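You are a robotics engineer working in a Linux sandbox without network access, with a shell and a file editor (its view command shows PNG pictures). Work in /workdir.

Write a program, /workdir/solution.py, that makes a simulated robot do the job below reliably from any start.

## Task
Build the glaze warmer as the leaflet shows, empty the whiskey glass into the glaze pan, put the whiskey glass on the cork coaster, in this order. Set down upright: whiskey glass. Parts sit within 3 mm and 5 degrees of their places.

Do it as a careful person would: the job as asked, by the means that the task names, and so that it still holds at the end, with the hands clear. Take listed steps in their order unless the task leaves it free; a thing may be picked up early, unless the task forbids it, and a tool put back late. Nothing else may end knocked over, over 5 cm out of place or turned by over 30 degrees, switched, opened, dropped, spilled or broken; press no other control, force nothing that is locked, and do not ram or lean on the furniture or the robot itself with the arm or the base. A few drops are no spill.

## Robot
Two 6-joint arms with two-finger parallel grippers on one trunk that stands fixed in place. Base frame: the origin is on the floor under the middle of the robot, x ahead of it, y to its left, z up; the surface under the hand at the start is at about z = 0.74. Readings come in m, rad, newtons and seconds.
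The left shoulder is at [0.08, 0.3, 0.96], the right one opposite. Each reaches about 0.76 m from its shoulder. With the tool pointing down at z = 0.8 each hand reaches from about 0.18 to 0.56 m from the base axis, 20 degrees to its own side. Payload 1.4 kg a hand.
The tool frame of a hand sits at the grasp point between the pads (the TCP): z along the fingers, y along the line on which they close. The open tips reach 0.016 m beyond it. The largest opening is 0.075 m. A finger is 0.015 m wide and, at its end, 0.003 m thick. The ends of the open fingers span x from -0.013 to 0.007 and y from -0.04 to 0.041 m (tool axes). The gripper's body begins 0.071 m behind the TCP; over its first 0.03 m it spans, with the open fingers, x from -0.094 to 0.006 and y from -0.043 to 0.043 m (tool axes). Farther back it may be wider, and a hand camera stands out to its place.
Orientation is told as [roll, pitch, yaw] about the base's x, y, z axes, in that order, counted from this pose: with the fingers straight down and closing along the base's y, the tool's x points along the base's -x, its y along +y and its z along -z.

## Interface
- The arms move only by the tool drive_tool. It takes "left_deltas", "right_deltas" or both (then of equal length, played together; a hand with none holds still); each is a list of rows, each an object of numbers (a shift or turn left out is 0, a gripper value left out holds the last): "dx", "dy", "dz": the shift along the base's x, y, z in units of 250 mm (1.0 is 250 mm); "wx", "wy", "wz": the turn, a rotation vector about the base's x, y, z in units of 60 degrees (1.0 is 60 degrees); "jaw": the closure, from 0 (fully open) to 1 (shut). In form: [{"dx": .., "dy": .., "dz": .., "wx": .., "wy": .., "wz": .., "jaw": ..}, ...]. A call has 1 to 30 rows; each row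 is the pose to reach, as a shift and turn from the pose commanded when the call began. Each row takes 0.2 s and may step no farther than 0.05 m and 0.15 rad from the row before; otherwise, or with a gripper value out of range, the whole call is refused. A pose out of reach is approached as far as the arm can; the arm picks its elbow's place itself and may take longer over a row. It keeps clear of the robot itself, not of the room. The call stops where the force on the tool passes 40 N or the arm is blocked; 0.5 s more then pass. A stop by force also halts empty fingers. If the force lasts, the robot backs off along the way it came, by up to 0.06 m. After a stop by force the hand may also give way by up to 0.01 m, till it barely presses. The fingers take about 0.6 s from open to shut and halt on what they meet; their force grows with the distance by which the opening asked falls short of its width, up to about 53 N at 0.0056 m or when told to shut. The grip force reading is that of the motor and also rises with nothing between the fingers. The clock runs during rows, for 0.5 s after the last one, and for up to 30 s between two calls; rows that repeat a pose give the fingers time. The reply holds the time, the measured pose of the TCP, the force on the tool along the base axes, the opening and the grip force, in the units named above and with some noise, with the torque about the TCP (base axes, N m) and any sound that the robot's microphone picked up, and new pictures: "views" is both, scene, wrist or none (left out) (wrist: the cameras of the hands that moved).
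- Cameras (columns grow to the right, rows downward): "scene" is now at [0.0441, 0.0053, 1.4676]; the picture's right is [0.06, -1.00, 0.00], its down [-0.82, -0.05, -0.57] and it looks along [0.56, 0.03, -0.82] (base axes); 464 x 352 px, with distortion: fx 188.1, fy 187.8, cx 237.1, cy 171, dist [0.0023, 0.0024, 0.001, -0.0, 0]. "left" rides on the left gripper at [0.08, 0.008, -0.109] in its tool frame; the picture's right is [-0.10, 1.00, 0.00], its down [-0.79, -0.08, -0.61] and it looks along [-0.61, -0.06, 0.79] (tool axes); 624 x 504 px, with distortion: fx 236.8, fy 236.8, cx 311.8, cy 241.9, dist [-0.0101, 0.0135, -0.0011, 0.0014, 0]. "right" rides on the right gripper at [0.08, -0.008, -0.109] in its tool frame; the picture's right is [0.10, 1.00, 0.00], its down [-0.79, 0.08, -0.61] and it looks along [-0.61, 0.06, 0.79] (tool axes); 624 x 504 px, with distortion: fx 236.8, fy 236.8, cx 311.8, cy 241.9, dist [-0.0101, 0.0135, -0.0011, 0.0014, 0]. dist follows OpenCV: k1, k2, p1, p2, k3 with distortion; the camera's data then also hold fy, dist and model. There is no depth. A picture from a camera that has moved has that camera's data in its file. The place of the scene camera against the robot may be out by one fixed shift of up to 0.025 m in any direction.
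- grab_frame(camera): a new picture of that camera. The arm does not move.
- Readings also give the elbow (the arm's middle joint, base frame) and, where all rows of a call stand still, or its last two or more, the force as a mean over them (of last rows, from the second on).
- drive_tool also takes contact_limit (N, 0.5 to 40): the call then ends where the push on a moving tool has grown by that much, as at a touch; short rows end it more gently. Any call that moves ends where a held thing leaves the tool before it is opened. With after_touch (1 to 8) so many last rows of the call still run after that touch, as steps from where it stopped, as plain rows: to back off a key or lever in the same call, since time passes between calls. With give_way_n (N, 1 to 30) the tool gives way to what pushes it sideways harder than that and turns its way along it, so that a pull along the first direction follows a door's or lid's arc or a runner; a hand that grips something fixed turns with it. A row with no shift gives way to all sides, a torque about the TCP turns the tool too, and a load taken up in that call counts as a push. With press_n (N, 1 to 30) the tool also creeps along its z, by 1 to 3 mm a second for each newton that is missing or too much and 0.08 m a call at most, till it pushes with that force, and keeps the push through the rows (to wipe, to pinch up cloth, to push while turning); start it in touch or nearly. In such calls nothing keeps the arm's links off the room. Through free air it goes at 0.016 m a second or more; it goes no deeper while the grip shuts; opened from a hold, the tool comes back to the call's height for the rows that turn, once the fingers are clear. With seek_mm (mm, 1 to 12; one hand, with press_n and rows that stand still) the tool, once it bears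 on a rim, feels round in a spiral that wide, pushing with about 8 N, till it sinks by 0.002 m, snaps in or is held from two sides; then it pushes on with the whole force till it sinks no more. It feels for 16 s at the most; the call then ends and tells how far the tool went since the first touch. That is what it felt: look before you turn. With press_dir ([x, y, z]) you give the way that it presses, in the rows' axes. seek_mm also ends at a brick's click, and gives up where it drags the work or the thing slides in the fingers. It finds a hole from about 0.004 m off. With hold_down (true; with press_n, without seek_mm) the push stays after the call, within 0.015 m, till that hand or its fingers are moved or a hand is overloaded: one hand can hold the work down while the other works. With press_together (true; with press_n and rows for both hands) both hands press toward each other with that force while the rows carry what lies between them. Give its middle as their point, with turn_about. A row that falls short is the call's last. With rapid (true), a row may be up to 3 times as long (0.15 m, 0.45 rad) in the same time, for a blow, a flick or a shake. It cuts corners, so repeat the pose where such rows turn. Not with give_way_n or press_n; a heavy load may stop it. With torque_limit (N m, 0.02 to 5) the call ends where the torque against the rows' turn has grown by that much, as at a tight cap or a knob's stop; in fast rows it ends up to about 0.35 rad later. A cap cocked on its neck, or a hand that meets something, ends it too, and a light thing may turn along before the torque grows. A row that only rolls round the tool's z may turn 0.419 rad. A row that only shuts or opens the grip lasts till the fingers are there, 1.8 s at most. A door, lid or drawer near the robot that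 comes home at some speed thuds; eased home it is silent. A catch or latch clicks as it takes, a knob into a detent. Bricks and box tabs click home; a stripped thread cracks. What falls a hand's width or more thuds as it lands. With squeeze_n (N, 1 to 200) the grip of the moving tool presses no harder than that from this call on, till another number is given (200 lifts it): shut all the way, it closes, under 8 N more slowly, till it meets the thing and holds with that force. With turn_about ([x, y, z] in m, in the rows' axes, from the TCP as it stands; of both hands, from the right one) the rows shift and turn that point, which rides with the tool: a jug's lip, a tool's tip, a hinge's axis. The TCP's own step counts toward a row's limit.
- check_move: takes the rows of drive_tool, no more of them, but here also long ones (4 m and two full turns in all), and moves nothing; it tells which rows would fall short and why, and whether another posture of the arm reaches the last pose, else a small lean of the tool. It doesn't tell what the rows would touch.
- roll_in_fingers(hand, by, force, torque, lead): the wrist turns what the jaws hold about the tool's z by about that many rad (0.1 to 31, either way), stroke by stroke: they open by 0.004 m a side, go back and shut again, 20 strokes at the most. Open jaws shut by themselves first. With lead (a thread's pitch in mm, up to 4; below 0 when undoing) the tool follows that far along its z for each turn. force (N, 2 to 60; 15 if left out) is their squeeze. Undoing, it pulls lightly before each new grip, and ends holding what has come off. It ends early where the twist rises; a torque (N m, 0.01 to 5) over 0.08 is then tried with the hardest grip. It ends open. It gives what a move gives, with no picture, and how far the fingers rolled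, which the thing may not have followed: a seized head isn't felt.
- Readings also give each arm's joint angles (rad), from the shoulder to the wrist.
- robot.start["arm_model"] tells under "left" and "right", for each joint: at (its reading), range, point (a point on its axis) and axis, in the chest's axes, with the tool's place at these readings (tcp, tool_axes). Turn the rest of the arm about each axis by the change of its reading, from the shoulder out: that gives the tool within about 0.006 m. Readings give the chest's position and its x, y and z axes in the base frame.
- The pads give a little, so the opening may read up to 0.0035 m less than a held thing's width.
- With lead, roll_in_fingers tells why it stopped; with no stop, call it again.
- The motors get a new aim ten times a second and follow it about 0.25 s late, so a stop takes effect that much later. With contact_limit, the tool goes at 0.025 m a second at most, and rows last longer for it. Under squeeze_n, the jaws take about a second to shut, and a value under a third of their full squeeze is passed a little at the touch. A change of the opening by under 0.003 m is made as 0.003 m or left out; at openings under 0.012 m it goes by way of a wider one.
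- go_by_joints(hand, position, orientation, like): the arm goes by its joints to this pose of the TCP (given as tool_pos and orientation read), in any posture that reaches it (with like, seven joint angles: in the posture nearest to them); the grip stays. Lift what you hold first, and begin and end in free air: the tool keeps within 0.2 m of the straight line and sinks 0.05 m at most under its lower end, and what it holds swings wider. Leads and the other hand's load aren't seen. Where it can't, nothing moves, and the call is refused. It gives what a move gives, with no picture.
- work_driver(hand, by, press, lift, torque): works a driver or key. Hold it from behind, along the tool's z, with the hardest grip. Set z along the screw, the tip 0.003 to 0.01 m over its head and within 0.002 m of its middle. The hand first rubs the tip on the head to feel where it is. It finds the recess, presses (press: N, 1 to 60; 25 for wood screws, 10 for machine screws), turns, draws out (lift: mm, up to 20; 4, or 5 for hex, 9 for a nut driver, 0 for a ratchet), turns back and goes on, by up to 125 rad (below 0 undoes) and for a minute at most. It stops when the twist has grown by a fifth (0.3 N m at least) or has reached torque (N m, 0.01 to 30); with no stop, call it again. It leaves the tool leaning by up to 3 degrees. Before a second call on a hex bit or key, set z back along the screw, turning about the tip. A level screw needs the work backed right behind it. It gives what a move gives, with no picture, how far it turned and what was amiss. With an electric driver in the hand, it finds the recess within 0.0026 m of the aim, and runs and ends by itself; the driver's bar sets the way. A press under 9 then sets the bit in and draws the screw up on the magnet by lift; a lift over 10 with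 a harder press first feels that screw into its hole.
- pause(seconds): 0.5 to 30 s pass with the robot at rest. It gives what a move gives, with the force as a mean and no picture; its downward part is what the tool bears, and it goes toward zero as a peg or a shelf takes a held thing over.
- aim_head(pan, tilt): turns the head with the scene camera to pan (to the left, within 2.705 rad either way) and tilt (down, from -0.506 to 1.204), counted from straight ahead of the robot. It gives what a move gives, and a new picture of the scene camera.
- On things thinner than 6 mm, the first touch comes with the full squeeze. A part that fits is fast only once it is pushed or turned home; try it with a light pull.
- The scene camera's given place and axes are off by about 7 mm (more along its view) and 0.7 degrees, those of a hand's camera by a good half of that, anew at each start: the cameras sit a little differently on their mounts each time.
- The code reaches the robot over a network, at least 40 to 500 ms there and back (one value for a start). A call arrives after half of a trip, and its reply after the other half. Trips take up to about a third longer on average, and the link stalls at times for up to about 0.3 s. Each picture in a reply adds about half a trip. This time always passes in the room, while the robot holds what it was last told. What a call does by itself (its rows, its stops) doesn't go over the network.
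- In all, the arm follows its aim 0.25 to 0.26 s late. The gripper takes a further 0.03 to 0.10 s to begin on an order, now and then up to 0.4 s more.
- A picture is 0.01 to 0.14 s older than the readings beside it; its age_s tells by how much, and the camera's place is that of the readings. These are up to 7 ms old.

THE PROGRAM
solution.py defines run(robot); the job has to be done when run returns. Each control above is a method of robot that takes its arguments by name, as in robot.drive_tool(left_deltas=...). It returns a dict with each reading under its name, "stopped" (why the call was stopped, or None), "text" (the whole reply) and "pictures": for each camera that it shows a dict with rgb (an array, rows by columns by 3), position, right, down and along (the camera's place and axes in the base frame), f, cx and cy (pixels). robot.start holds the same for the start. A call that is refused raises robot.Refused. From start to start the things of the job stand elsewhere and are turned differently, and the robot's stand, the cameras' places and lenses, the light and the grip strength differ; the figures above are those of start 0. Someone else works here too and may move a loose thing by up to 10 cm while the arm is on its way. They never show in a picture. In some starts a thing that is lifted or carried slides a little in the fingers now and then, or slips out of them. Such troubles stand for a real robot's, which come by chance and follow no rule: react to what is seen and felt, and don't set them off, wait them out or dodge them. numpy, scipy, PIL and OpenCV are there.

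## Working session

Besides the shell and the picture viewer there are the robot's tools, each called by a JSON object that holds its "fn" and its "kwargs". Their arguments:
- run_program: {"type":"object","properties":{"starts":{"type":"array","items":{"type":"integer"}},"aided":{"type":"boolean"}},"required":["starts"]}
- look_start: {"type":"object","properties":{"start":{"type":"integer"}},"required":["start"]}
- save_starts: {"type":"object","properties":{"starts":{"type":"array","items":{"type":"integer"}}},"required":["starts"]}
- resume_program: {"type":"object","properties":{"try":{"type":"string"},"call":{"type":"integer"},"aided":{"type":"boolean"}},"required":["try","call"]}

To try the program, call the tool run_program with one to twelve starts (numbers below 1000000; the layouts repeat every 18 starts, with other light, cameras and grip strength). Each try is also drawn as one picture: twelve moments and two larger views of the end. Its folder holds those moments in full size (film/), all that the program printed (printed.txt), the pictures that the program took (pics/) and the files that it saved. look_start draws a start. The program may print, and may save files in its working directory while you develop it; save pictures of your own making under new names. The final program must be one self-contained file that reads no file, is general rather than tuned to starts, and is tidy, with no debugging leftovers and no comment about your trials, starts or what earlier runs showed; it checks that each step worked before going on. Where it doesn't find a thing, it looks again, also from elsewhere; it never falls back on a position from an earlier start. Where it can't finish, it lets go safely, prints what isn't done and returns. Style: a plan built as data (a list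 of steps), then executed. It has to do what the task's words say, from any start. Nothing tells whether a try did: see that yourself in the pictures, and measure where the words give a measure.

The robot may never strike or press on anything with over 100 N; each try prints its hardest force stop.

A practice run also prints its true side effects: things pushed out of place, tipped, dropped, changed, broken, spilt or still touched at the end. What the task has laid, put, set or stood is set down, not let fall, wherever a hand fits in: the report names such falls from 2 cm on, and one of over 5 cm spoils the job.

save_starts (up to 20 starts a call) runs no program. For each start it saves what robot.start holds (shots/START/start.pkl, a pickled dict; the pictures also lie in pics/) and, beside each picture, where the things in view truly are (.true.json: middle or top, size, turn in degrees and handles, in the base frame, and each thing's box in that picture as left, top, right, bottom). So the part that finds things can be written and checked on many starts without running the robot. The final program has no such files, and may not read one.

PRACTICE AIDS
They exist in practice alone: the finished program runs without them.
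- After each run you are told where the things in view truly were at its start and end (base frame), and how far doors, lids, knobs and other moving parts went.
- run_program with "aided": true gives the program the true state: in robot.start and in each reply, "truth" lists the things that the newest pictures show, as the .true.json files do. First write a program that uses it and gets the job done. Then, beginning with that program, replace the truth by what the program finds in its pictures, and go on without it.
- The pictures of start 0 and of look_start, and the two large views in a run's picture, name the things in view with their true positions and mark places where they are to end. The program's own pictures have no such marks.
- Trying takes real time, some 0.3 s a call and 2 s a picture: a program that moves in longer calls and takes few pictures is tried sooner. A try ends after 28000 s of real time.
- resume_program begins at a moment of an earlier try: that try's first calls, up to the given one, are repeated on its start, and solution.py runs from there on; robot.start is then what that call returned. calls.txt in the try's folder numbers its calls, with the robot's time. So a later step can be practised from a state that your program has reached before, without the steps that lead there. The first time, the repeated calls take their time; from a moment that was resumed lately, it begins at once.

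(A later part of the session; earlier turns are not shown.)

```bash
cd /workdir; cat src/30_vision.py
```

```text
# ----------------------------------------------------------------------------------------- vision

def white_balanced(rgb):
    """The picture with its palest bright parts made grey and given a set brightness."""
    pixels = rgb[::4, ::4].reshape(-1, 3).astype(np.float32)
    pixels = pixels[pixels.mean(1) >= np.percentile(pixels.mean(1), 70)]
    warmth = (pixels[:, 0] - pixels[:, 2]) / (pixels.sum(1) + 1)
    white = np.median(pixels[warmth <= np.percentile(warmth, 30)], axis=0)
    return rgb.astype(np.float32) * (220 / np.maximum(white, 60))


class Shot:
    """A picture with its lens and the best known pose of its camera."""

    def __init__(self, picture):
        self.image = white_balanced(np.asarray(picture["rgb"]))
        self.pose = pose(picture["position"], orthonormal(np.c_[picture["right"], picture["down"], picture["along"]]))
        self.focal = np.array([picture["f"], picture.get("fy", picture["f"])])
        self.centre = np.array([picture["cx"], picture["cy"]])
        self.lens = np.array(picture.get("dist", np.zeros(5)), float)
        self.size = np.array(self.image.shape[1::-1])
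        self.covered = np.zeros(self.image.shape[:2], np.uint8)
        self.in_front = []
        self.sure = False

    @property
    def eye(self):
        return origin(self.pose)

    def project(self, points):
        v = (points - self.eye) @ axes(self.pose)
        depth = np.maximum(v[..., 2], 1e-3)
        x, y = np.clip(v[..., 0] / depth, -3, 3), np.clip(v[..., 1] / depth, -3, 3)
        k1, k2, p1, p2, k3 = self.lens
        r = np.minimum(x * x + y * y, 4)
        gain = 1 + r * (k1 + r * (k2 + r * k3))
        flat = np.stack([x * gain + 2 * p1 * x * y + p2 * (r + 2 * x * x),
                         y * gain + 2 * p2 * x * y + p1 * (r + 2 * y * y)], -1)
        return flat * self.focal + self.centre

    def shows(self, pixels):
        inside = ((pixels > 3) & (pixels < self.size - 4)).all(-1)
        index = np.clip(np.rint(pixels), 0, self.size - 1).astype(int)
        return inside & (self.covered[index[..., 1], index[..., 0]] == 0)

    def cover_gripper(self, tool, side, opening):
        """Leaves out the pixels that the hand's own fingers and body take up."""
        body = np.array([[0.005, y, -0.060] for y in (-0.05, 0.05)])
        for outline in (*finger_outlines(side, opening), body):
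            pixels = self.project(carry(tool, outline))
            down = pixels[[0, -1]] * [1, 0] + [0, self.size[1]]
            cv2.fillPoly(self.covered, [np.rint(np.vstack([pixels, down[::-1]])).astype(np.int32)], 1)
        self.covered = cv2.dilate(self.covered, np.ones((7, 7), np.uint8))

    def normals(self, edges, at):
        """Pixels of the edge samples at these points and the unit normals that point inwards."""
        pixels = self.project(at)
        along = unit(self.project(at + 1e-4 * edges[..., ALONG]) - pixels)
        normal = along[..., ::-1] * [-1, 1]
        inward = self.project(at + 1e-4 * edges[..., INWARD]) - pixels
        return pixels, normal * np.where((normal * inward).sum(-1) < 0, -1, 1)[..., None]

    def visible_edges(self, things, scenery=()):
        """The things' edge samples that face the camera and that nothing hides; foreshortened ones count less."""
        tables = []
        for thing in things:
            eye = carry(inverse(thing.pose), self.eye)
            edges = thing.shape.edges_from(eye)
            view = unit(eye - edges[:, AT])
            edges[:, WEIGHT] *= np.minimum(norm(np.cross(view, edges[:, ALONG])) / 0.55, 1) ** 3
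            edges = edges[((view * edges[:, FACE]).sum(1) > 0.08) & ((view * edges[:, OTHER_FACE]).sum(1) > 0)]
            edges = carry_edges(thing.pose, edges[~thing.shape.hides(edges[:, AT], eye, -0.0025, thing.shape.shading)])
            edges = edges[self.shows(self.project(edges[:, AT]))]
            for other in [*scenery, *self.in_front]:
                if other is not thing and other.pose is not None and len(edges):
                    back = inverse(other.pose)
                    points = carry(back, edges[:, AT])
                    touching = other.shape.distance(points) < 0.003
                    margin = np.where(touching, -0.0015, 0.002)[:, None]
                    edges = edges[~other.shape.hides(points, carry(back, self.eye), margin)]
            tables.append(edges)
        return np.vstack(tables)

    def colours(self, pixels):
        pixels = pixels.astype(np.float32)
        return cv2.remap(self.image, pixels[..., 0], pixels[..., 1], cv2.INTER_LINEAR,
                         borderMode=cv2.BORDER_REPLICATE)

    def contrast_across(self, edges, pixels, normals, reach):
        """The wanted contrast at each half pixel along each normal, from -reach to reach."""
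        middle = pixels[:, None] + normals[:, None] * np.arange(-reach - 1, reach + 1.1, 0.5)[:, None]
        along = (normals[:, ::-1] * [-1, 1])[:, None]
        profile = sum(self.colours(middle + k * along) for k in (-1, 0, 1)) / 3
        return contrast(profile[:, 4:] - profile[:, :-4], edges[:, None, COLOUR]) * self.shows(middle[:, 2:-2])

    def pixel_rates(self, at, normals, pivot):
        """How far each sample moves along its normal per unit of a twist about the pivot."""
        moves = self.project(at[:, None] + 1e-5 * np.eye(3)) - self.project(at)[:, None]
        rates = (moves * normals[:, None]).sum(-1) / 1e-5
        return np.c_[rates, np.cross(at - pivot, rates)]


def contrast(change, colour):
    return np.where(colour.any(-1), (change * colour).sum(-1), norm(change) / 1.7)


def nearest_edges(strength, reach):
    """Offset of the best matching edge along each normal, and how clear that edge is (0 to 1)."""
    offsets, middle = np.arange(-reach, reach + 0.1, 0.5), strength[:, 1:-1]
    peaks = (middle >= strength[:, :-2]) & (middle > strength[:, 2:]) & (middle > 4)
    merit = peaks * np.sqrt(np.abs(middle)) * np.exp(-(offsets[1:-1] / reach) ** 2)
    best, rows = merit.argmax(1) + 1, np.arange(len(strength))
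    a, b, c = (strength[rows, best + k] for k in (-1, 0, 1))
    offset = offsets[best] + np.clip(0.25 * (a - c) / np.minimum(a - 2 * b + c, -1e-6), -0.25, 0.25)
    return offset, peaks.any(1) * np.clip(b / 12, 0, 1)


class Fit:
    """A twist found in pictures, its covariance, and the weight of edges in view and matched."""

    def __init__(self, twist, covariance, in_view=0.0, matched=0.0):
        self.twist, self.covariance, self.in_view, self.matched = twist, covariance, in_view, matched

    @property
    def share(self):
        return self.matched / max(self.in_view, 1e-9)

    @property
    def merit(self):
        return 1.3 * self.matched - 0.3 * self.in_view

    def holds(self, share=0.5, matched=15):
        return self.share >= share and self.matched >= matched


def fit_edges(mover, shots, things, scenery, prior):
    """Moves one thing, or the camera of one shot, until the edges lie on those in the pictures."""
    start, sign = mover.pose, -1 if isinstance(mover, Shot) else 1
    stiffness = np.linalg.inv(prior)

    def sample(twist, reach):
        mover.pose = nudged(start, twist)
        parts = [(np.zeros(0), np.zeros((0, 6)), np.zeros((0, 4 * reach + 1)))]
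        for shot in shots:
            edges = shot.visible_edges(things, scenery)
            if len(edges):
                pixels, normals = shot.normals(edges, edges[:, AT])
                parts.append((edges[:, WEIGHT], sign * shot.pixel_rates(edges[:, AT], normals, origin(mover.pose)),
                              shot.contrast_across(edges, pixels, normals, reach)))
        return [np.concatenate(column) for column in zip(*parts)]

    def refine(twist):
        result = Fit(twist, prior)
        for reach in (4, 3, 2, 2):
            worth, rates, strength = sample(twist, reach)
            if len(worth) < 6:
                return Fit(twist, prior)
            offset, clarity = nearest_edges(strength, reach)
            step = np.zeros(6)
            for _ in range(4):
                weight = worth * clarity / (1 + ((offset - rates @ step) * 3 / reach) ** 2) ** 2
                information = rates.T @ (rates * weight[:, None]) + stiffness
                step = np.linalg.solve(information, rates.T @ (weight * offset) - stiffness @ twist)
            twist = twist + step
            close = np.exp(-((offset - rates @ step) / 1.1) ** 4) * clarity
            result = Fit(twist, np.linalg.inv(information), worth.sum(), close @ worth)
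        return result

    best, root = refine(np.zeros(6)), np.linalg.cholesky(prior)
    for scale in (1, 0.5, 0.25):
        twists, wander = likely_twists(sample, best.twist * (scale < 1), scale * root)
        best = max([best, *map(refine, twists)], key=lambda fit: fit.merit - 0.5 * fit.twist @ stiffness @ fit.twist)
        if wander < 6:
            break
    mover.pose = nudged(start, best.twist)
    return best


def likely_twists(sample, centre, root):
    """Starting points for a fit, from draws round a twist, and how many pixels those draws wander."""
    rates = (sample(centre, 1)[1] @ root).astype(np.float32)
    if len(rates) < 6:
        return [], 0
    wander = float(np.sqrt(np.mean((rates ** 2).sum(1))))
    reach = int(np.clip(4 * wander, 6, 90))
    worth, _, strength = sample(centre, reach)
    merit = (np.sqrt(np.clip(strength / 40, 0, 1)) * worth[:, None]).astype(np.float32)
    rng = np.random.default_rng(0)
    draws, width = rng.normal(0, 1.3, (2500, 6)), 0.35
    while True:
        blurred = cv2.GaussianBlur(merit, (0, 1), max(1.0, 2 * width * wander))
        index = np.clip(2 * (draws @ rates.T + reach) + 0.5, 0, 4 * reach).astype(int)
        score = blurred[np.arange(len(worth)), index].sum(1) - 0.15 * (draws ** 2).sum(1)
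        draws = draws[np.argsort(-score)]
        if width * wander < 0.5:
            break
        draws = np.repeat(draws[:100], 15, axis=0) + rng.normal(0, 0.8 * width, (1500, 6))
        width *= 0.65
    picks = []
    for draw in draws[:400]:
        if len(picks) < 3 and all(np.sqrt(np.mean((rates @ (draw - p)) ** 2)) > 1.2 for p in picks):
            picks.append(draw)
    return [centre + root @ draw for draw in picks], wander


def edge_votes(shot, thing, poses, blur):
    """For a thing at poses that are close and turned alike: the contrast on its edges, and their weight."""
    middle = poses[len(poses) // 2]
    edges = shot.visible_edges([Thing(thing.name, thing.shape, middle)])
    edges = edges[::1 + len(edges) // 70 * (len(poses) > 1)]
    if not len(edges):
        return np.zeros((2, len(poses)))
    normals = blur * shot.normals(edges, edges[:, AT])[1]
    pixels = shot.project(edges[:, AT] + (origin(poses) - origin(middle))[:, None])
    across, along = (contrast(shot.colours(pixels + step) - shot.colours(pixels - step), edges[:, COLOUR])
                     for step in (normals, normals[:, ::-1] * [-1, 1]))
    votes, weight = np.clip((across - 0.5 * np.abs(along)) / 25, 0, 1), edges[:, WEIGHT] * shot.shows(pixels)
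    if thing.shape.tint is not None:
        inside = shot.colours(pixels + 2 * normals)
        votes *= np.clip(inside @ thing.shape.tint / (0.1 * inside.sum(-1) + 5), 0, 1)
    return np.array([(votes * weight).sum(1), weight.sum(1)])


def likely_poses(shots, thing, poses, count, blur=1.5):
    """The best few of the given poses for a thing, well apart."""
    kinds = np.c_[np.floor(origin(poses) / [0.06, 0.06, 1]), np.round(poses[:, :2, 2] / 0.06),
                  np.round(yaw_of(poses) / DEG)]
    group = np.unique(kinds, axis=0, return_inverse=True)[1].ravel()
    tally = np.zeros((2, len(poses)))
    for members in (group == g for g in range(group.max() + 1)):
        tally[:, members] = sum(edge_votes(shot, thing, poses[members], blur) for shot in shots)
    score = tally[0] / (tally[1] + 0.3 * tally[1].max() + 1e-9)
    found = []
    for _ in range(count):
        found.append(poses[score.argmax()])
        score[norm(origin(poses) - origin(found[-1])) < 0.02] = -1
    return found


def spun(T, degrees):
    """Poses turned about their own upright axis by each of the angles."""
    return (T[..., None, :, :] @ upright(yaw=np.array(degrees) * DEG)).reshape(-1, 4, 4)


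def grid(centre, half_x, half_y, pitch):
    x, y = np.meshgrid(np.arange(-half_x, half_x + 1e-9, pitch), np.arange(-half_y, half_y + 1e-9, pitch))
    return centre + np.c_[x.ravel(), y.ravel(), np.zeros(x.size)]
```

```bash
cd /workdir; cat src/40_kinematics.py src/50_arm.py
```

```text
# ------------------------------------------------------------------------------------- kinematics

JOINTS = [0, 1, 3, 4, 5, 6]


class Chain:
    """An arm as its motors tell it: a swivel, three joints in one upright plane, a swing and a roll.

    Its angles are zero with all links pointing straight up and the swing and roll in their middle.
    """

    def __init__(self, model, chest):
        points = np.array(model["point"])[JOINTS] + chest
        axis = unit(np.array(model["axis"])[JOINTS])
        wrist = points[5] + axis[5] * ((points[4] - points[5]) @ axis[5])
        tool = pose(np.array(model["tcp"]) + chest, orthonormal(np.array(model["tool_axes"]).T))
        self.shoulder = np.r_[points[0, :2], points[1, 2]]
        self.outset = norm(points[1] - self.shoulder)
        self.lengths = norm(np.diff([*points[1:4], wrist], axis=0))
        self.wrist_in_tool = carry(inverse(tool), wrist)
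        sense = np.sign((axis * [UP, Y_AXIS, Y_AXIS, Y_AXIS, -X_AXIS, -UP]).sum(1))
        travel = (np.array(model["range"]).T - model["at"])[:, JOINTS]
        self.limits = self.solve(tool) + np.sort(sense * travel, axis=0)

    def joints(self, angles):
        """Where the shoulder, the elbow, the end of the forearm and the wrist are."""
        out = np.stack([np.cos(angles[..., :1]), np.sin(angles[..., :1]), 0 * angles[..., :1]], -1)
        pitch = np.cumsum(angles[..., 1:4], -1)[..., None]
        links = self.lengths[:, None] * (np.sin(pitch) * out + np.cos(pitch) * UP)
        return self.shoulder + np.cumsum(np.concatenate([self.outset * out, links], -2), -2)

    def forward(self, angles):
        R = (turn(times(angles[..., 0], UP)) @ turn(times(angles[..., 1:4].sum(-1) - np.pi, Y_AXIS))
             @ turn(times(angles[..., 4], -X_AXIS)) @ turn(times(angles[..., 5], -UP)) @ FINGERS_DOWN)
        return pose(self.joints(angles)[..., 3, :] - R @ self.wrist_in_tool, R)

    def solve(self, tool):
        """Joint angles for a tool pose; out of reach, the elbow comes out stretched."""
        wrist = carry(tool, self.wrist_in_tool) - self.shoulder
        swivel = np.arctan2(wrist[..., 1], wrist[..., 0])
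        R = turn(times(swivel, -UP)) @ axes(tool) @ FINGERS_DOWN
        pitch = np.arctan2(R[..., 0, 2], R[..., 2, 2]) + np.pi
        swing, roll = np.arcsin(np.clip(R[..., 1, 2], -1, 1)), -np.arctan2(R[..., 1, 0], R[..., 1, 1])
        upper, fore, last = self.lengths
        out, up = norm(wrist[..., :2]) - self.outset - last * np.sin(pitch), wrist[..., 2] - last * np.cos(pitch)
        elbow = np.arccos(np.clip((out ** 2 + up ** 2 - upper ** 2 - fore ** 2) / (2 * upper * fore), -1, 1))
        lift = np.arctan2(out, up) - np.arctan2(fore * np.sin(elbow), upper + fore * np.cos(elbow))
        return np.stack([swivel, lift, elbow, pitch - lift - elbow, swing, roll], -1)

    def slack(self, angles):
        """How far the nearest joint is from its end, or the elbow or wrist from lining up."""
        ends = np.minimum(angles - self.limits[0], self.limits[1] - angles).min(-1)
        return np.minimum(ends, np.minimum(0.5 * (angles[..., 2] - 0.2), 1.35 - np.abs(angles[..., 4])))


class Calibration:
    """A Kalman filter for where the tool truly is at given joint readings.

    Its state holds joint offsets, a shift and tilt of the shoulder, a twist of the tool, the sag of
    shoulder and elbow, and a remainder that holds only near the present posture.
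    """

    OFFSETS, SHOULDER, TOOL, SAG, LOCAL = slice(0, 6), slice(6, 12), slice(12, 18), slice(18, 20), slice(20, 26)
    LOCAL_SPREAD = np.r_[[0.0015] * 3, [0.003] * 3]

    def __init__(self, chain):
        self.chain = chain
        self.state = np.zeros(26)
        self.covariance = np.diag(np.r_[0.012, 0.012, 0.015, 0.035, 0.035, 0.035,
                                        0.014, 0.014, 0.005, 0.003, 0.003, 0.008,
                                        [0.0015] * 3, [0.003] * 3, 0.02, 0.03, self.LOCAL_SPREAD] ** 2)

    def tool(self, angles, state=None):
        state = self.state if state is None else state
        joints = self.chain.joints(angles)
        levers = norm(joints[..., 3:, :2] - joints[..., :2, :2]) - [0.4, 0.25]
        angles = angles + state[..., self.OFFSETS] + (state[..., self.SAG] * levers) @ np.eye(6)[1:3]
        shoulder = pose(self.chain.shoulder)
        tool = nudged(shoulder, state[..., self.SHOULDER]) @ inverse(shoulder) @ self.chain.forward(angles)
        return nudged(tool @ nudged(pose(), state[..., self.TOOL]), state[..., self.LOCAL])

    def angles_for(self, target):
        """The joint readings that truly put the tool at a pose."""
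        angles = self.chain.solve(target)
        for _ in range(3):
            angles = self.chain.solve(nudged(target, twist_between(self.tool(angles), self.chain.forward(angles))))
        return angles

    def rates(self, angles, mount):
        """Twist of the camera per unit of each state."""
        varied = self.tool(angles, self.state + 1e-5 * np.eye(len(self.state)))
        return twist_between(self.tool(angles) @ mount, varied @ mount).T / 1e-5

    def age(self, distance):
        """Forgets the local remainder as the hand moves on."""
        keep = np.ones(len(self.state))
        keep[self.LOCAL] = 0.97 * np.exp(-distance / 0.2)
        self.state *= keep
        self.covariance *= np.outer(keep, keep)
        self.covariance[self.LOCAL, self.LOCAL] += np.diag((1 - keep[self.LOCAL] ** 2) * self.LOCAL_SPREAD ** 2)

    def widened(self, doubt):
        """The covariance with a larger doubt about the local remainder."""
        covariance = self.covariance.copy()
        covariance[self.LOCAL, self.LOCAL] += np.diag((doubt * self.LOCAL_SPREAD) ** 2)
        return covariance

    def learn(self, rates, fit, covariance):
        prior = rates @ covariance @ rates.T
        gain = covariance @ rates.T @ np.linalg.inv(prior)
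        self.state = self.state + gain @ fit.twist
        self.covariance = covariance - gain @ (prior - fit.covariance) @ gain.T


# ------------------------------------------------------------------------------------------- arms

ROW_KEYS = ("dx", "dy", "dz", "wx", "wy", "wz")
ROW_UNITS = np.repeat([0.25, np.pi / 3], 3)
BRISK, STEADY, POURING, GENTLE = 0.04, 0.022, 0.012, 0.008
STIFFNESS = np.array([80, 90, 80, 28, 28, 28])

# A dying wiggle of all joints, which lets each come to rest in the middle of its friction.
WIGGLE = np.outer(np.linspace(1, 0, 12) * (-1) ** np.arange(12), [10, 20, -18, 18, 18, 15]) / 1000


class Trouble(Exception):
    """A step did not work out."""


def effort(twists):
    return np.maximum(norm(twists[..., :3]), 0.33 * norm(twists[..., 3:]))


def shortfall(value, wanted):
    return np.clip(1 - value / wanted, 0, None) ** 2


def paced(path, pace):
    """Poses along a path, at most a pace apart and closer at its ends."""
    steps = twist_between(path[:-1], path[1:])
    covered = np.r_[0, np.cumsum(effort(steps) + 1e-9)]
    count = int(covered[-1] / pace) + (3 if covered[-1] > pace else 1)
    speed = np.minimum(1, (1 + np.minimum(np.arange(count), np.arange(count)[::-1])) / 3)
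    index = np.interp(np.cumsum(speed) / speed.sum() * covered[-1], covered, np.arange(len(path)))
    whole = np.minimum(index.astype(int), len(steps) - 1)
    return nudged(path[whole], steps[whole] * (index - whole)[:, None])


class Arm:
    """One arm with its camera. All poses given to it are true ones, not readings."""

    def __init__(self, robot, name):
        self.robot, self.name, self.side = robot, name, 1 if name == "left" else -1
        self.chain = Chain(robot.start["arm_model"][name], np.array(robot.start["chest position"]))
        self.calibration = Calibration(self.chain)
        self.load, self.load_in_tool, self.grips = None, None, None
        self.read(robot.start)
        self.aim = self.reading
        self.lens = Shot(robot.start["pictures"][name])
        self.lens.pose = inverse(self.reading) @ self.lens.pose
        fingers = Thing("fingers", fingers_shape(self.side, self.opening), pose())
        fit_edges(self.lens, [self.lens], [fingers], (), spread(0.0035, 0.0035))
        self.lens.cover_gripper(pose(), self.side, self.opening)

    def read(self, reply):
        R = Rotation.from_euler("xyz", reply[self.name + "_orientation"]).as_matrix() @ FINGERS_DOWN
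        self.reading = pose(reply[self.name + "_tool_pos"], R)
        self.angles = self.chain.solve(self.reading)
        self.opening = reply[self.name + "_opening"]
        self.force = np.array(reply[self.name + "_contact_force"])

    @property
    def tool(self):
        return self.calibration.tool(self.angles)

    @property
    def aimed_at(self):
        return self.calibration.tool(self.chain.solve(self.aim))

    @property
    def body(self):
        """The arm and hand as a thing in the room."""
        joints, hand = self.chain.joints(self.angles), np.vstack(hand_balls(self.opening))
        links = np.vstack([np.linspace(a, b, 7) for a, b in zip(joints, joints[1:])])
        balls = [np.c_[links, np.full(len(links), 0.045)], np.c_[carry(self.tool, hand[:, :3]), hand[:, 3] + 0.004]]
        return Thing(self.name + " arm", Balls(np.vstack(balls)), pose())

    def send(self, aims, opening=None, **options):
        """Drives through poses given as readings."""
        rows = [dict(zip(ROW_KEYS, map(float, twist / ROW_UNITS))) for twist in twist_between(self.aim, np.array(aims))]
        if opening is not None:
            rows = [dict(row, jaw=float(np.clip(1 - opening / WIDEST, 0, 1))) for row in rows]
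        before = self.reading
        try:
            reply = self.robot.drive_tool(**{self.name + "_deltas": rows}, **options)
        except self.robot.Refused as refusal:
            raise Trouble(f"a move of the {self.name} hand was refused: {refusal}") from refusal
        self.read(reply)
        self.aim = self.reading if reply["stopped"] else aims[-1]
        self.calibration.age(effort(twist_between(before, self.reading)))
        self.place_load()
        if reply["stopped"]:
            raise Trouble(f"the {self.name} hand was stopped: {reply['stopped']}")
        return reply

    def place_load(self):
        if self.load:
            self.load.pose = self.tool @ self.load_in_tool

    def hold(self, thing, grip=None):
        """Notes what the fingers hold, and how."""
        self.load, self.load_in_tool = thing, None if thing is None else inverse(grip)
        self.place_load()

    @property
    def has_grip(self):
        return abs(self.opening - self.grips.width) < 0.003 + 0.04 * self.grips.width

    def tool_for(self, load_pose):
        return load_pose @ inverse(self.load_in_tool)

    def follow(self, path, pace, **options):
        """Takes the tool along a path from where it is."""
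        aims = self.chain.forward(self.calibration.angles_for(np.array(path)))
        aims = paced(np.array([self.aim, *aims]), pace)
        for first in range(0, len(aims), 30):
            self.send(aims[first:first + 30], **options)

    def rise(self, by, pace=GENTLE):
        self.follow([shifted(self.aimed_at, UP * by)], pace)

    def ease(self, target, push=0.0, wiggle=1.0):
        """A short move that ends in a wiggle, pushing down by so many newtons more than before."""
        start, end = self.chain.solve(self.aim), self.calibration.angles_for(target)
        aim = self.chain.forward(end)
        rise = (self.chain.forward(end + 1e-5 * np.eye(6))[:, 2, 3] - aim[2, 3]) / 1e-5
        share = np.minimum(np.arange(1, len(WIGGLE) + 1) / 5, 1)
        self.send(self.chain.forward(start + times(share, end - push * rise / STIFFNESS - start) + wiggle * WIGGLE))
        self.aim = aim

    def settle(self, target, tolerance, wiggle=1.0):
        """Brings the tool to rest on a target in free air."""
        for _ in range(3):
            self.ease(target, wiggle=wiggle)
            self.aim = self.reading
            error = twist_between(self.tool, target)
            if norm(error[:3] * [1, 1, 0.5]) + 0.03 * norm(error[3:]) < tolerance:
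                break

    def set_fingers(self, opening, **options):
        self.send([self.aim] * 2, opening, **options)

    def shoot(self):
        shot = Shot(self.send([self.aim], views="wrist")["pictures"][self.name])
        shot.pose = self.tool @ self.lens.pose
        shot.cover_gripper(self.tool, self.side, self.opening)
        return shot

    def calibrate(self, shot, landmarks, scenery):
        """Corrects the shot's pose, and the arm's calibration with it, from things at known places."""
        rates, tries = self.calibration.rates(self.angles, self.lens.pose), []
        for doubt in (0, 2.5):
            covariance = self.calibration.widened(doubt)
            fit = fit_edges(shot, [shot], landmarks, scenery, rates @ covariance @ rates.T)
            shot.pose = self.tool @ self.lens.pose
            tries.append((fit.share - 0.04 * doubt, fit, covariance))
            if fit.holds(0.78) or fit.in_view < 15:
                break
        _, fit, covariance = max(tries, key=lambda t: t[0])
        shot.sure = fit.holds(0.65)
        if shot.sure:
            self.calibration.learn(rates, fit, covariance)
        shot.pose = self.tool @ self.lens.pose
        self.place_load()

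    def slack(self, tools):
        return self.chain.slack(self.calibration.angles_for(tools))

    def gaps(self, tools, opening, obstacles, gripped=None, load_in_tool=None):
        """For each tool pose: how far each obstacle is from the arm, and from the fingers with their load."""
        fingers, body = hand_balls(opening)
        if load_in_tool is not None:
            skin = carry(load_in_tool, gripped.shape.skin())
            fingers = np.vstack([fingers, np.c_[skin, np.zeros(len(skin))]])
        joints = self.chain.joints(self.chain.solve(tools))
        links = np.einsum("lj,...jk->...lk", [[0, 0, 1, 0], [0, 0.25, 0.75, 0], [0, 0.5, 0.5, 0]], joints)
        points = np.concatenate([links, carry(tools, np.vstack([body, fingers])[:, :3])], -2)
        radii = np.r_[[0.045] * 3, body[:, 3], fingers[:, 3]]
        gaps = []
        for thing in obstacles:
            body_gaps, finger_gaps = np.split(thing.distance(points) - radii, [-len(fingers)], axis=-1)
            gaps.append([body_gaps.min(-1) + (thing is gripped and load_in_tool is not None),
                         finger_gaps.min(-1) + (thing is gripped)])
        return np.moveaxis(gaps, -1, 0)

    def swing(self, a, b):
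        """Poses from a to b that swing about the shoulder and keep an upright load upright."""
        ends = np.array([a, b])
        out = origin(ends) - self.chain.shoulder
        bearing = np.arctan2(out[:, 1], out[:, 0])
        heading = bearing + wrap(heading_of(ends) - bearing)
        rest = turn(times(heading, -UP)) @ axes(ends)
        share = np.linspace(0, 1, 2 + int(effort(twist_between(a, b)) / 0.012))
        bearing, heading, radius, z = (np.interp(share, [0, 1], v)
                                       for v in (bearing, heading, norm(out[:, :2]), out[:, 2]))
        R = turn(times(heading, UP)) @ turn(times(share, turn_vector(rest[1] @ rest[0].T))) @ rest[0]
        return pose(self.chain.shoulder + np.c_[radius * np.cos(bearing), radius * np.sin(bearing), z], R)

    def route(self, start, end, obstacles, opening):
        """The shortest path that keeps well clear of the obstacles, or None."""
        def moved(T, z, pull):
            inward = unit((self.chain.shoulder - origin(T)) * [1, 1, 0])
            return shifted(T, UP * (z - T[2, 3]) + pull * inward)

        def cost(path):
            gaps, slack = self.gaps(path, opening, obstacles, self.load, self.load_in_tool), self.slack(path)
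            least = np.minimum(0.005, np.minimum(gaps[0], gaps[-1]) - 0.001)
            if (gaps < least).any() or slack.min() < min(0.04, slack[0] - 0.02, slack[-1] - 0.02):
                return np.inf
            crowding = 1 + 60 * shortfall(gaps, 0.035).sum((1, 2)) + 20 * shortfall(slack, 0.15)
            return effort(twist_between(path[:-1], path[1:])) @ crowding[1:]

        top = max(start[2, 3], end[2, 3])
        plain = [[]] + [[moved(start, top + rise, pull), moved(end, top + rise, pull)]
                        for rise in (0, 0.03, 0.06, 0.10) for pull in (0, 0.06)]
        rng = np.random.default_rng(0)
        roundabout = [[moved(T, top + rng.uniform(-0.03, 0.16), rng.uniform(-0.1, 0.15)) for T in (start, end)]
                      for _ in range(60)]
        for choices in (plain, roundabout):
            paths = [np.concatenate([self.swing(a, b) for a, b in zip([start, *via], [*via, end])]) for via in choices]
            costs = [cost(path) for path in paths]
            if min(costs) < np.inf:
                return paths[np.argmin(costs)]
        return None
```

```bash
cd /workdir; cat src/60_bench.py src/70_looking.py
```

```text
# ------------------------------------------------------------------------------------------ bench

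FIXED = ("board", "rack")
BOARD_HALF = np.array([0.170, 0.280])
SHAPES = {"board": board_shape, "rack": rack_shape, "base": base_shape, "plate": plate_shape,
          "near frame": frame_shape, "far frame": frame_shape, "can": can_shape, "pan": pan_shape,
          "glass": glass_shape, "coaster": coaster_shape}

# Where the board holds the kit, from the middle of its top.
KIT = {"board": pose(), "base": pose((0.060, 0, 0)), "plate": pose((0.070, -0.185, RAIL_HEIGHT)),
       "rack": upright((-0.110, -0.180, 0), np.pi / 2),
       "near frame": upright((-0.134, -0.180, RACK_HEIGHT), np.pi / 2),
       "far frame": upright((-0.086, -0.180, RACK_HEIGHT), np.pi / 2)}


# Radius of the foot of each round thing.
FEET = {"pan": 0.051, "can": 0.027, "glass": 0.024, "coaster": 0.042}

# A side frame about its middle, and the four ways in which it looks the same.
FROM_MIDDLE = pose(-UP * FRAME_HEIGHT / 2)
FLIPS = inverse(FROM_MIDDLE) @ pose(R=turn(np.pi * np.vstack([np.zeros(3), np.eye(3)]))) @ FROM_MIDDLE
FRAME_SLOTS = [pose((0, side * PEG_ACROSS, BASE_HEIGHT)) for side in (1, -1)]


def toppled(degrees):
    """A side frame that has fallen sideways by so much, with its middle over the origin."""
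    angle = degrees * DEG
    height = (FRAME_HEIGHT / 2 + PEG_LENGTH) * np.cos(angle) + 0.004 * np.sin(angle)
    return pose(UP * height, turn(angle * X_AXIS)) @ FROM_MIDDLE


class Bench:
    """The things in front of the robot, as far as they have been found."""

    def __init__(self):
        self.things = {name: Thing(name, shape()) for name, shape in SHAPES.items()}
        self.table = Thing("table", block_shape((0.15, -1, 0.7), (1.2, 1, TABLE_Z)), pose())
        self.trunk = Thing("trunk", trunk_shape(), pose())
        self.leaflet = Thing("leaflet", block_shape((0.185, -0.26, -0.012), (0.42, 0.26, 0.26)))
        self.headroom = Thing("headroom", block_shape((-0.26, -0.38, 0), (0.2, 0.46, 0.09)))
        self.mounted = {}

    def __getitem__(self, name):
        return self.things[name]

    @property
    def scenery(self):
        return [thing for thing in self.things.values() if thing.pose is not None]

    @property
    def obstacles(self):
        return self.scenery + [self.table, self.trunk, self.leaflet]

    @property
    def lost(self):
        return [thing for thing in self.things.values() if thing.pose is None]

    def mount(self, thing, support):
        self.mounted[thing] = support, inverse(support.pose) @ thing.pose

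    def move(self, thing, where):
        """Notes a thing's new pose; what is mounted on it goes along."""
        thing.pose = where
        for part, (support, place) in self.mounted.items():
            if support is thing:
                part.pose = where @ place

    def lay_kit(self, board):
        self.leaflet.pose = self.headroom.pose = board
        for name, place in KIT.items():
            self[name].pose = board @ place

    def find_kit(self, shot):
        """Looks for the board and its base in a picture of the scene camera."""
        kit = Thing("kit", board_shape())
        kit.shape.edges = np.vstack([kit.shape.edges, carry_edges(KIT["base"], self["base"].shape.edges)])
        places = grid(np.array([0.45, 0, BOARD_Z]), 0.2, 0.3, 0.006)
        stated, found = shot.pose, []
        for board in likely_poses([shot], kit, spun(pose(places), [-6, -3, 0, 3, 6]), 3, blur=1.0):
            kit.pose, shot.pose = board, stated
            fit = fit_edges(shot, [shot], [kit], (), spread(0.015, 0.8 * DEG))
            seen = stated @ inverse(shot.pose) @ board
            found.append((fit, upright(np.r_[origin(seen)[:2], BOARD_Z], yaw_of(seen))))
        fit, board = max(found, key=lambda f: f[0].matched)
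        self.lay_kit(board)
        return fit.holds(0.35, 60)

    def resting_poses(self, places, foot):
        """How a round foot may rest at places on the board's plane: on it, on the table, or on both."""
        local = carry(inverse(self["board"].pose), places) * [1, 1, 0]
        beyond = np.abs(local[:, :2]) - BOARD_HALF
        out, beyond = np.eye(3)[beyond.argmax(1)] * np.sign(local), beyond.max(1)
        overhang = np.clip(beyond, 0, foot)
        slope = np.arcsin((BOARD_Z - TABLE_Z) / (foot + overhang))
        leaning = pose(local - times(slope * overhang, UP), turn(times(slope, np.cross(UP, out))))
        return self["board"].pose @ np.concatenate([pose(local[beyond < 0.012]),
                                                    pose(local[beyond > foot - 0.006] + UP * (TABLE_Z - BOARD_Z)),
                                                    leaning[(beyond > -0.015) & (beyond < foot)]])

    def free_spots(self, thing):
        """Poses where a thing could rest level and clear of the others, the nearest first."""
        foot, board = FEET.get(thing.name, 0.055), self["board"].pose
        places = grid(np.array([0, 0.14, 0]), 0.17 - foot, 0.27, 0.025)
        beyond = np.abs(places[:, 1]) - BOARD_HALF[1]
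        places[beyond > 0, 2] = TABLE_Z - BOARD_Z
        spots = pose(carry(board, places[np.abs(beyond) > foot + 0.005]))
        spots = spun(spots, [yaw_of(thing.pose) / DEG] if thing.name in ("can", "glass") else range(0, 360, 30))
        if "frame" in thing.name:
            spots = spots @ toppled(90)
        skin = carry(spots, thing.shape.skin())
        others = [other for other in self.scenery + [self.leaflet] if other is not thing and other.name != "board"]
        spots = spots[np.min([other.distance(skin).min(1) for other in others], axis=0) > 0.02]
        return spots[np.argsort(effort(twist_between(thing.pose, spots) * [1, 1, 1, 0.2, 0.2, 0.2]))]

    def refit(self, thing, shots, shift=0.004, rise=0.001, tilt=0.5 * DEG, spin=2 * DEG):
        """Fits a thing near where it is thought to be."""
        prior = spread([shift, shift, rise], [tilt, tilt, spin], axes(thing.pose))
        return fit_edges(thing, shots, [thing], self.scenery, prior)

    def follow(self, thing, shots, least):
        """Follows a clear shift of a thing from a least size on; gives the fit."""
        before = thing.pose
        fit = self.refit(thing, shots)
        moved = fit.holds(0.62, 25) and norm(fit.twist[:3]) + 0.05 * norm(fit.twist[3:]) > least
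        self.move(thing, thing.pose if moved else before)
        return fit

    def round_guesses(self, thing, shots, middle, reach):
        """Likely poses of a round-footed thing, each with the doubt about its height and tilt."""
        probe = Thing(thing.name, bowl_shape() if thing.name == "pan" else thing.shape)
        poses = self.resting_poses(grid(middle, *reach, 0.004), FEET[thing.name])
        for probe.pose in likely_poses(shots, probe, poses, 3):
            self.refit(probe, shots, tilt=2 * DEG if tilt_of(probe.pose) > 0.01 else 0.3 * DEG, spin=0)
            if thing.name == "pan":
                probe.pose = likely_poses(shots, thing, spun(probe.pose, range(0, 360, 3)), 1)[0]
            yield probe.pose, 0.001, 0.3 * DEG

    def angular_guesses(self, thing, shots, middle, reach):
        """Likely poses of the base, the plate or a frame, each with the doubt about its height and tilt."""
        board, places = self["board"].pose, pose(grid(middle, *reach, 0.007))
        if thing.name == "base":
            attitudes = [(pose(), yaw_of(thing.last_pose) / DEG + np.arange(-42, 43, 6))]
        elif thing.name == "plate":
            yield board @ KIT["plate"], 0.002, DEG
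            attitudes = [(pose(UP * 0.010), range(0, 180, 6))]
        else:
            for lean, slot in itertools.product((0, -15, 15, -30, 30), ("near frame", "far frame")):
                yield board @ KIT[slot] @ pose(R=turn(lean * DEG * X_AXIS)), 0.002, 4 * DEG
            attitudes = [(shifted(toppled(angle), UP * 0.008), range(0, last, 10))
                         for angle, last in ((90, 180), (55, 360), (25, 360))]
        for attitude, turns in attitudes:
            for where in likely_poses(shots, thing, spun(places, turns) @ attitude, 4, blur=2.5):
                yield (where, 0.001, 0.3 * DEG) if thing.name == "base" else (where, 0.007, 7 * DEG)

    def search(self, thing, shots, middle, reach):
        """Looks for a lost thing within reach (along x and y) of a place on the board's plane."""
        guesses = self.round_guesses if thing.name in FEET else self.angular_guesses
        others = [other for other in self.scenery if other.name not in FIXED and other not in self.mounted]
        found = []
        for thing.pose, rise, tilt in guesses(thing, shots, middle, reach):
            prior = spread([0.004, 0.004, rise], [tilt, tilt, 3 * DEG])
            fit = fit_edges(thing, shots, [thing], self.scenery, prior)
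            where, thing.pose = thing.pose, None
            skin = carry(where, thing.shape.skin())
            if fit.holds() and all(other.distance(skin).min() > -0.0035 for other in others):
                found.append((fit.share * fit.matched, where))
                if fit.holds(0.8, 100):
                    break
        if found:
            self.move(thing, max(found, key=lambda f: f[0])[1])


# ---------------------------------------------------------------------------------------- looking

class Lookout:
    """Moves the arms through free air and finds things with their cameras."""

    def __init__(self, robot):
        self.robot = robot
        self.bench = Bench()
        self.arms = [Arm(robot, "right"), Arm(robot, "left")]
        self.watched_from = defaultdict(list)

    def other(self, arm):
        return self.arms[arm is self.arms[0]]

    def holder(self, thing):
        return next((arm for arm in self.arms if arm.load is thing), None)

    @property
    def loose(self):
        return [thing for thing in self.bench.scenery
                if thing.name not in FIXED and thing not in self.bench.mounted and not self.holder(thing)]

    def in_the_way(self, arm):
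        """What a travelling arm keeps clear of, with the room that a loose thing may take up anywhere."""
        return self.bench.obstacles + [self.bench.headroom, self.other(arm).body]

    def travel(self, arm, target):
        path = arm.route(arm.tool, target, self.in_the_way(arm), arm.opening)
        if path is None:
            raise Trouble(f"the {arm.name} hand has no clear way")
        arm.follow(path[1:], STEADY if arm.load else BRISK)

    def park(self, arm):
        """Takes an empty hand out of the way."""
        aside = pose((0.27, arm.side * 0.54, 0.97), tool_axes(arm.side * 40 * DEG, 20 * DEG))
        if not arm.load and norm(origin(aside) - origin(arm.tool)) > 0.05:
            self.travel(arm, aside)

    def look(self, arm):
        """A picture of a hand's camera, placed by the board and by the base unless that has shifted."""
        shot, base = arm.shoot(), self.bench["base"]
        shot.in_front = [self.other(arm).body]
        fixed = [self.bench[name] for name in FIXED]
        if base.pose is not None:
            arm.calibrate(shot, fixed + [base], self.bench.scenery)
        if not shot.sure:
            arm.calibrate(shot, fixed, self.bench.scenery)
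        return shot

    def sight(self, arm, tools, points, subject=None):
        """How well the camera would see each point from each tool pose (0 to 1)."""
        pixels = arm.lens.project(carry(inverse(tools), points))
        eyes = np.repeat(origin(tools @ arm.lens.pose), len(points), axis=0)
        points, seen = np.tile(points, (len(tools), 1)), arm.lens.shows(pixels).ravel()
        for thing in self.bench.scenery + [self.other(arm).body]:
            if thing is not subject and thing.name not in (*FIXED, "base"):
                back = inverse(thing.pose)
                seen &= ~thing.shape.hides(carry(back, points), carry(back, eyes), 0)
        steepness = np.clip(unit(eyes - points)[:, 2] / 0.6, 0, 1)
        return (seen * steepness * np.clip(0.28 / norm(eyes - points), 0, 1)).reshape(len(tools), -1)

    def viewpoints(self, arm, middle, leans, distances):
        """Tool poses within reach, and clear of everything, whose camera faces a point."""
        heading, lean, slant, distance = combinations(
            np.arange(-105, 106, 15) * DEG, np.array(leans) * DEG, np.array([5, 18, 30]) * DEG, distances)
        R = tool_axes(heading, lean)
        line_of_sight = np.einsum("nij,nj->ni", R, np.c_[-np.sin(slant), 0 * slant, np.cos(slant)])
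        tools = pose(middle - times(distance, line_of_sight) - R @ origin(arm.lens.pose), R)
        tools = tools[arm.slack(tools) > 0.12]
        if len(tools):
            gaps = arm.gaps(tools, arm.opening, self.in_the_way(arm)).min(2)
            tools = tools[(gaps.min(1) > 0.02) & (gaps[:, -1] > 0.06)]
        return tools

    def sight_of_base(self, arm, tools):
        place = self.bench["board"].pose @ KIT["base"]
        return self.sight(arm, tools, carry(place, self.bench["base"].shape.edges[::12, AT])).mean(1)

    def staleness(self, arm, tools, earlier):
        """How much the view from each tool pose would repeat that of earlier eyes."""
        return sum(np.exp(-(norm(origin(tools @ arm.lens.pose) - eye) / 0.1) ** 2) for eye in earlier)

    def view(self, arm, points, worth=1.0, earlier=()):
        """Goes where the points and the base show best, away from earlier shots, and looks."""
        self.park(self.other(arm))
        worth = np.ones(len(points)) * worth + 1e-6
        tools = self.viewpoints(arm, np.average(points, 0, worth), (0, 15, 30), (0.22, 0.27, 0.33, 0.42))
        if not len(tools):
            raise Trouble(f"the {arm.name} hand has no place to look from")
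        sight = self.sight(arm, tools, points)
        merit = np.average(sight, 1, worth) + 0.4 * self.sight_of_base(arm, tools)
        merit -= 0.1 * effort(twist_between(arm.tool, tools))
        merit -= 0.3 * self.staleness(arm, tools, [shot.eye for shot in earlier])
        self.travel(arm, tools[merit.argmax()])
        return self.look(arm), sight[merit.argmax()]

    def watch(self, arm, goal):
        """Brings the other hand's camera to a new place with a side view of the arm's load and its goal, if it can."""
        watcher, load = self.other(arm), arm.load
        tools = self.viewpoints(watcher, origin(goal) + UP * 0.03, (0, 15, 30, 45), (0.22, 0.27, 0.33))
        if not len(tools):
            return False
        lines = unit(load.position - origin(tools @ watcher.lens.pose))
        own_line = unit((load.position - origin(arm.tool @ arm.lens.pose)) * [1, 1, 0])
        outline = carry(np.array([load.pose, goal]), load.shape.edges[::8, AT]).reshape(-1, 3)
        merit = 1.5 * self.sight(watcher, tools, outline, load).mean(1) + self.sight_of_base(watcher, tools)
        merit += np.abs(np.cross(lines, own_line)[:, 2]) - 0.5 * self.staleness(watcher, tools, self.watched_from[load])
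        self.watched_from[load].append(origin(tools[merit.argmax()] @ watcher.lens.pose))
        self.travel(watcher, tools[merit.argmax()])
        return True

    def roll_call(self, shots):
        """Makes sure that the loose things which should show in the shots are where they were."""
        shots, gone = [shot for shot in shots if shot.sure], []
        for thing in self.loose if shots else ():
            fit = self.bench.follow(thing, shots, 0.002)
            if fit.in_view > 30 and fit.share < 0.35:
                thing.lose()
                gone.append(thing.name)
        if gone:
            raise Trouble("no longer in place: " + ", ".join(gone))

    def look_round(self, arm, thing):
        """Checks on all loose things, and most of all on one, from well above."""
        points = np.array([each.top + UP * 0.002 for each in [thing] + self.loose])
        self.roll_call([self.view(arm, points)[0]])

    def get_ready(self):
        """Finds the board with the kit and lifts both hands clear of it."""
        found = self.bench.find_kit(Shot(self.robot.start["pictures"]["scene"]))
        for pan, tilt in ((0, 0.95), (0.3, 0.9), (-0.3, 0.9)):
            if not found:
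                found = self.bench.find_kit(Shot(self.robot.aim_head(pan=pan, tilt=tilt)["pictures"]["scene"]))
        if not found:
            raise Trouble("the board with the kit is not in sight")
        for arm in self.arms:
            arm.rise(0.04, BRISK)

    def sweep(self, arms, points):
        """Pictures of the given arms, one each, that between them cover the points."""
        worth, shots = np.ones(len(points)), []
        for arm in arms:
            own_side = np.exp(arm.side * (points[:, 1] - points[:, 1].mean()) / 0.3)
            shot, sight = self.view(arm, points, worth * own_side, shots)
            shots.append(shot)
            worth *= 1 - 0.8 * sight * shot.sure
        return [shot for shot in shots if shot.sure]

    def find_lost(self):
        """Looks for each lost thing round its last place, then all over the board and the table near it."""
        bench, free = self.bench, [arm for arm in self.arms[::-1] if not arm.load]
        for thing in bench.lost:
            if thing.last_pose is not None:
                middle = np.r_[origin(thing.last_pose)[:2], BOARD_Z]
                arm = min(free, key=lambda a: norm(a.chain.shoulder - middle))
                shots = self.sweep([arm] * 2, grid(middle + UP * 0.03, 0.1, 0.1, 0.04))
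                if shots:
                    bench.search(thing, shots, middle, (0.13, 0.13))
        middle, shots = carry(bench["board"].pose, (-0.03, 0.03, 0)), []
        for arms in ([free[0]] * 3 + [free[-1]] * 2, [free[-1], free[0], free[0]]):
            if bench.lost:
                shots += self.sweep(arms, grid(middle + UP * 0.03, 0.2, 0.32, 0.04))
                for thing in bench.lost if shots else ():
                    bench.search(thing, shots, middle, (0.24, 0.36))
        if bench.lost:
            raise Trouble("not found: " + ", ".join(thing.name for thing in bench.lost))
```

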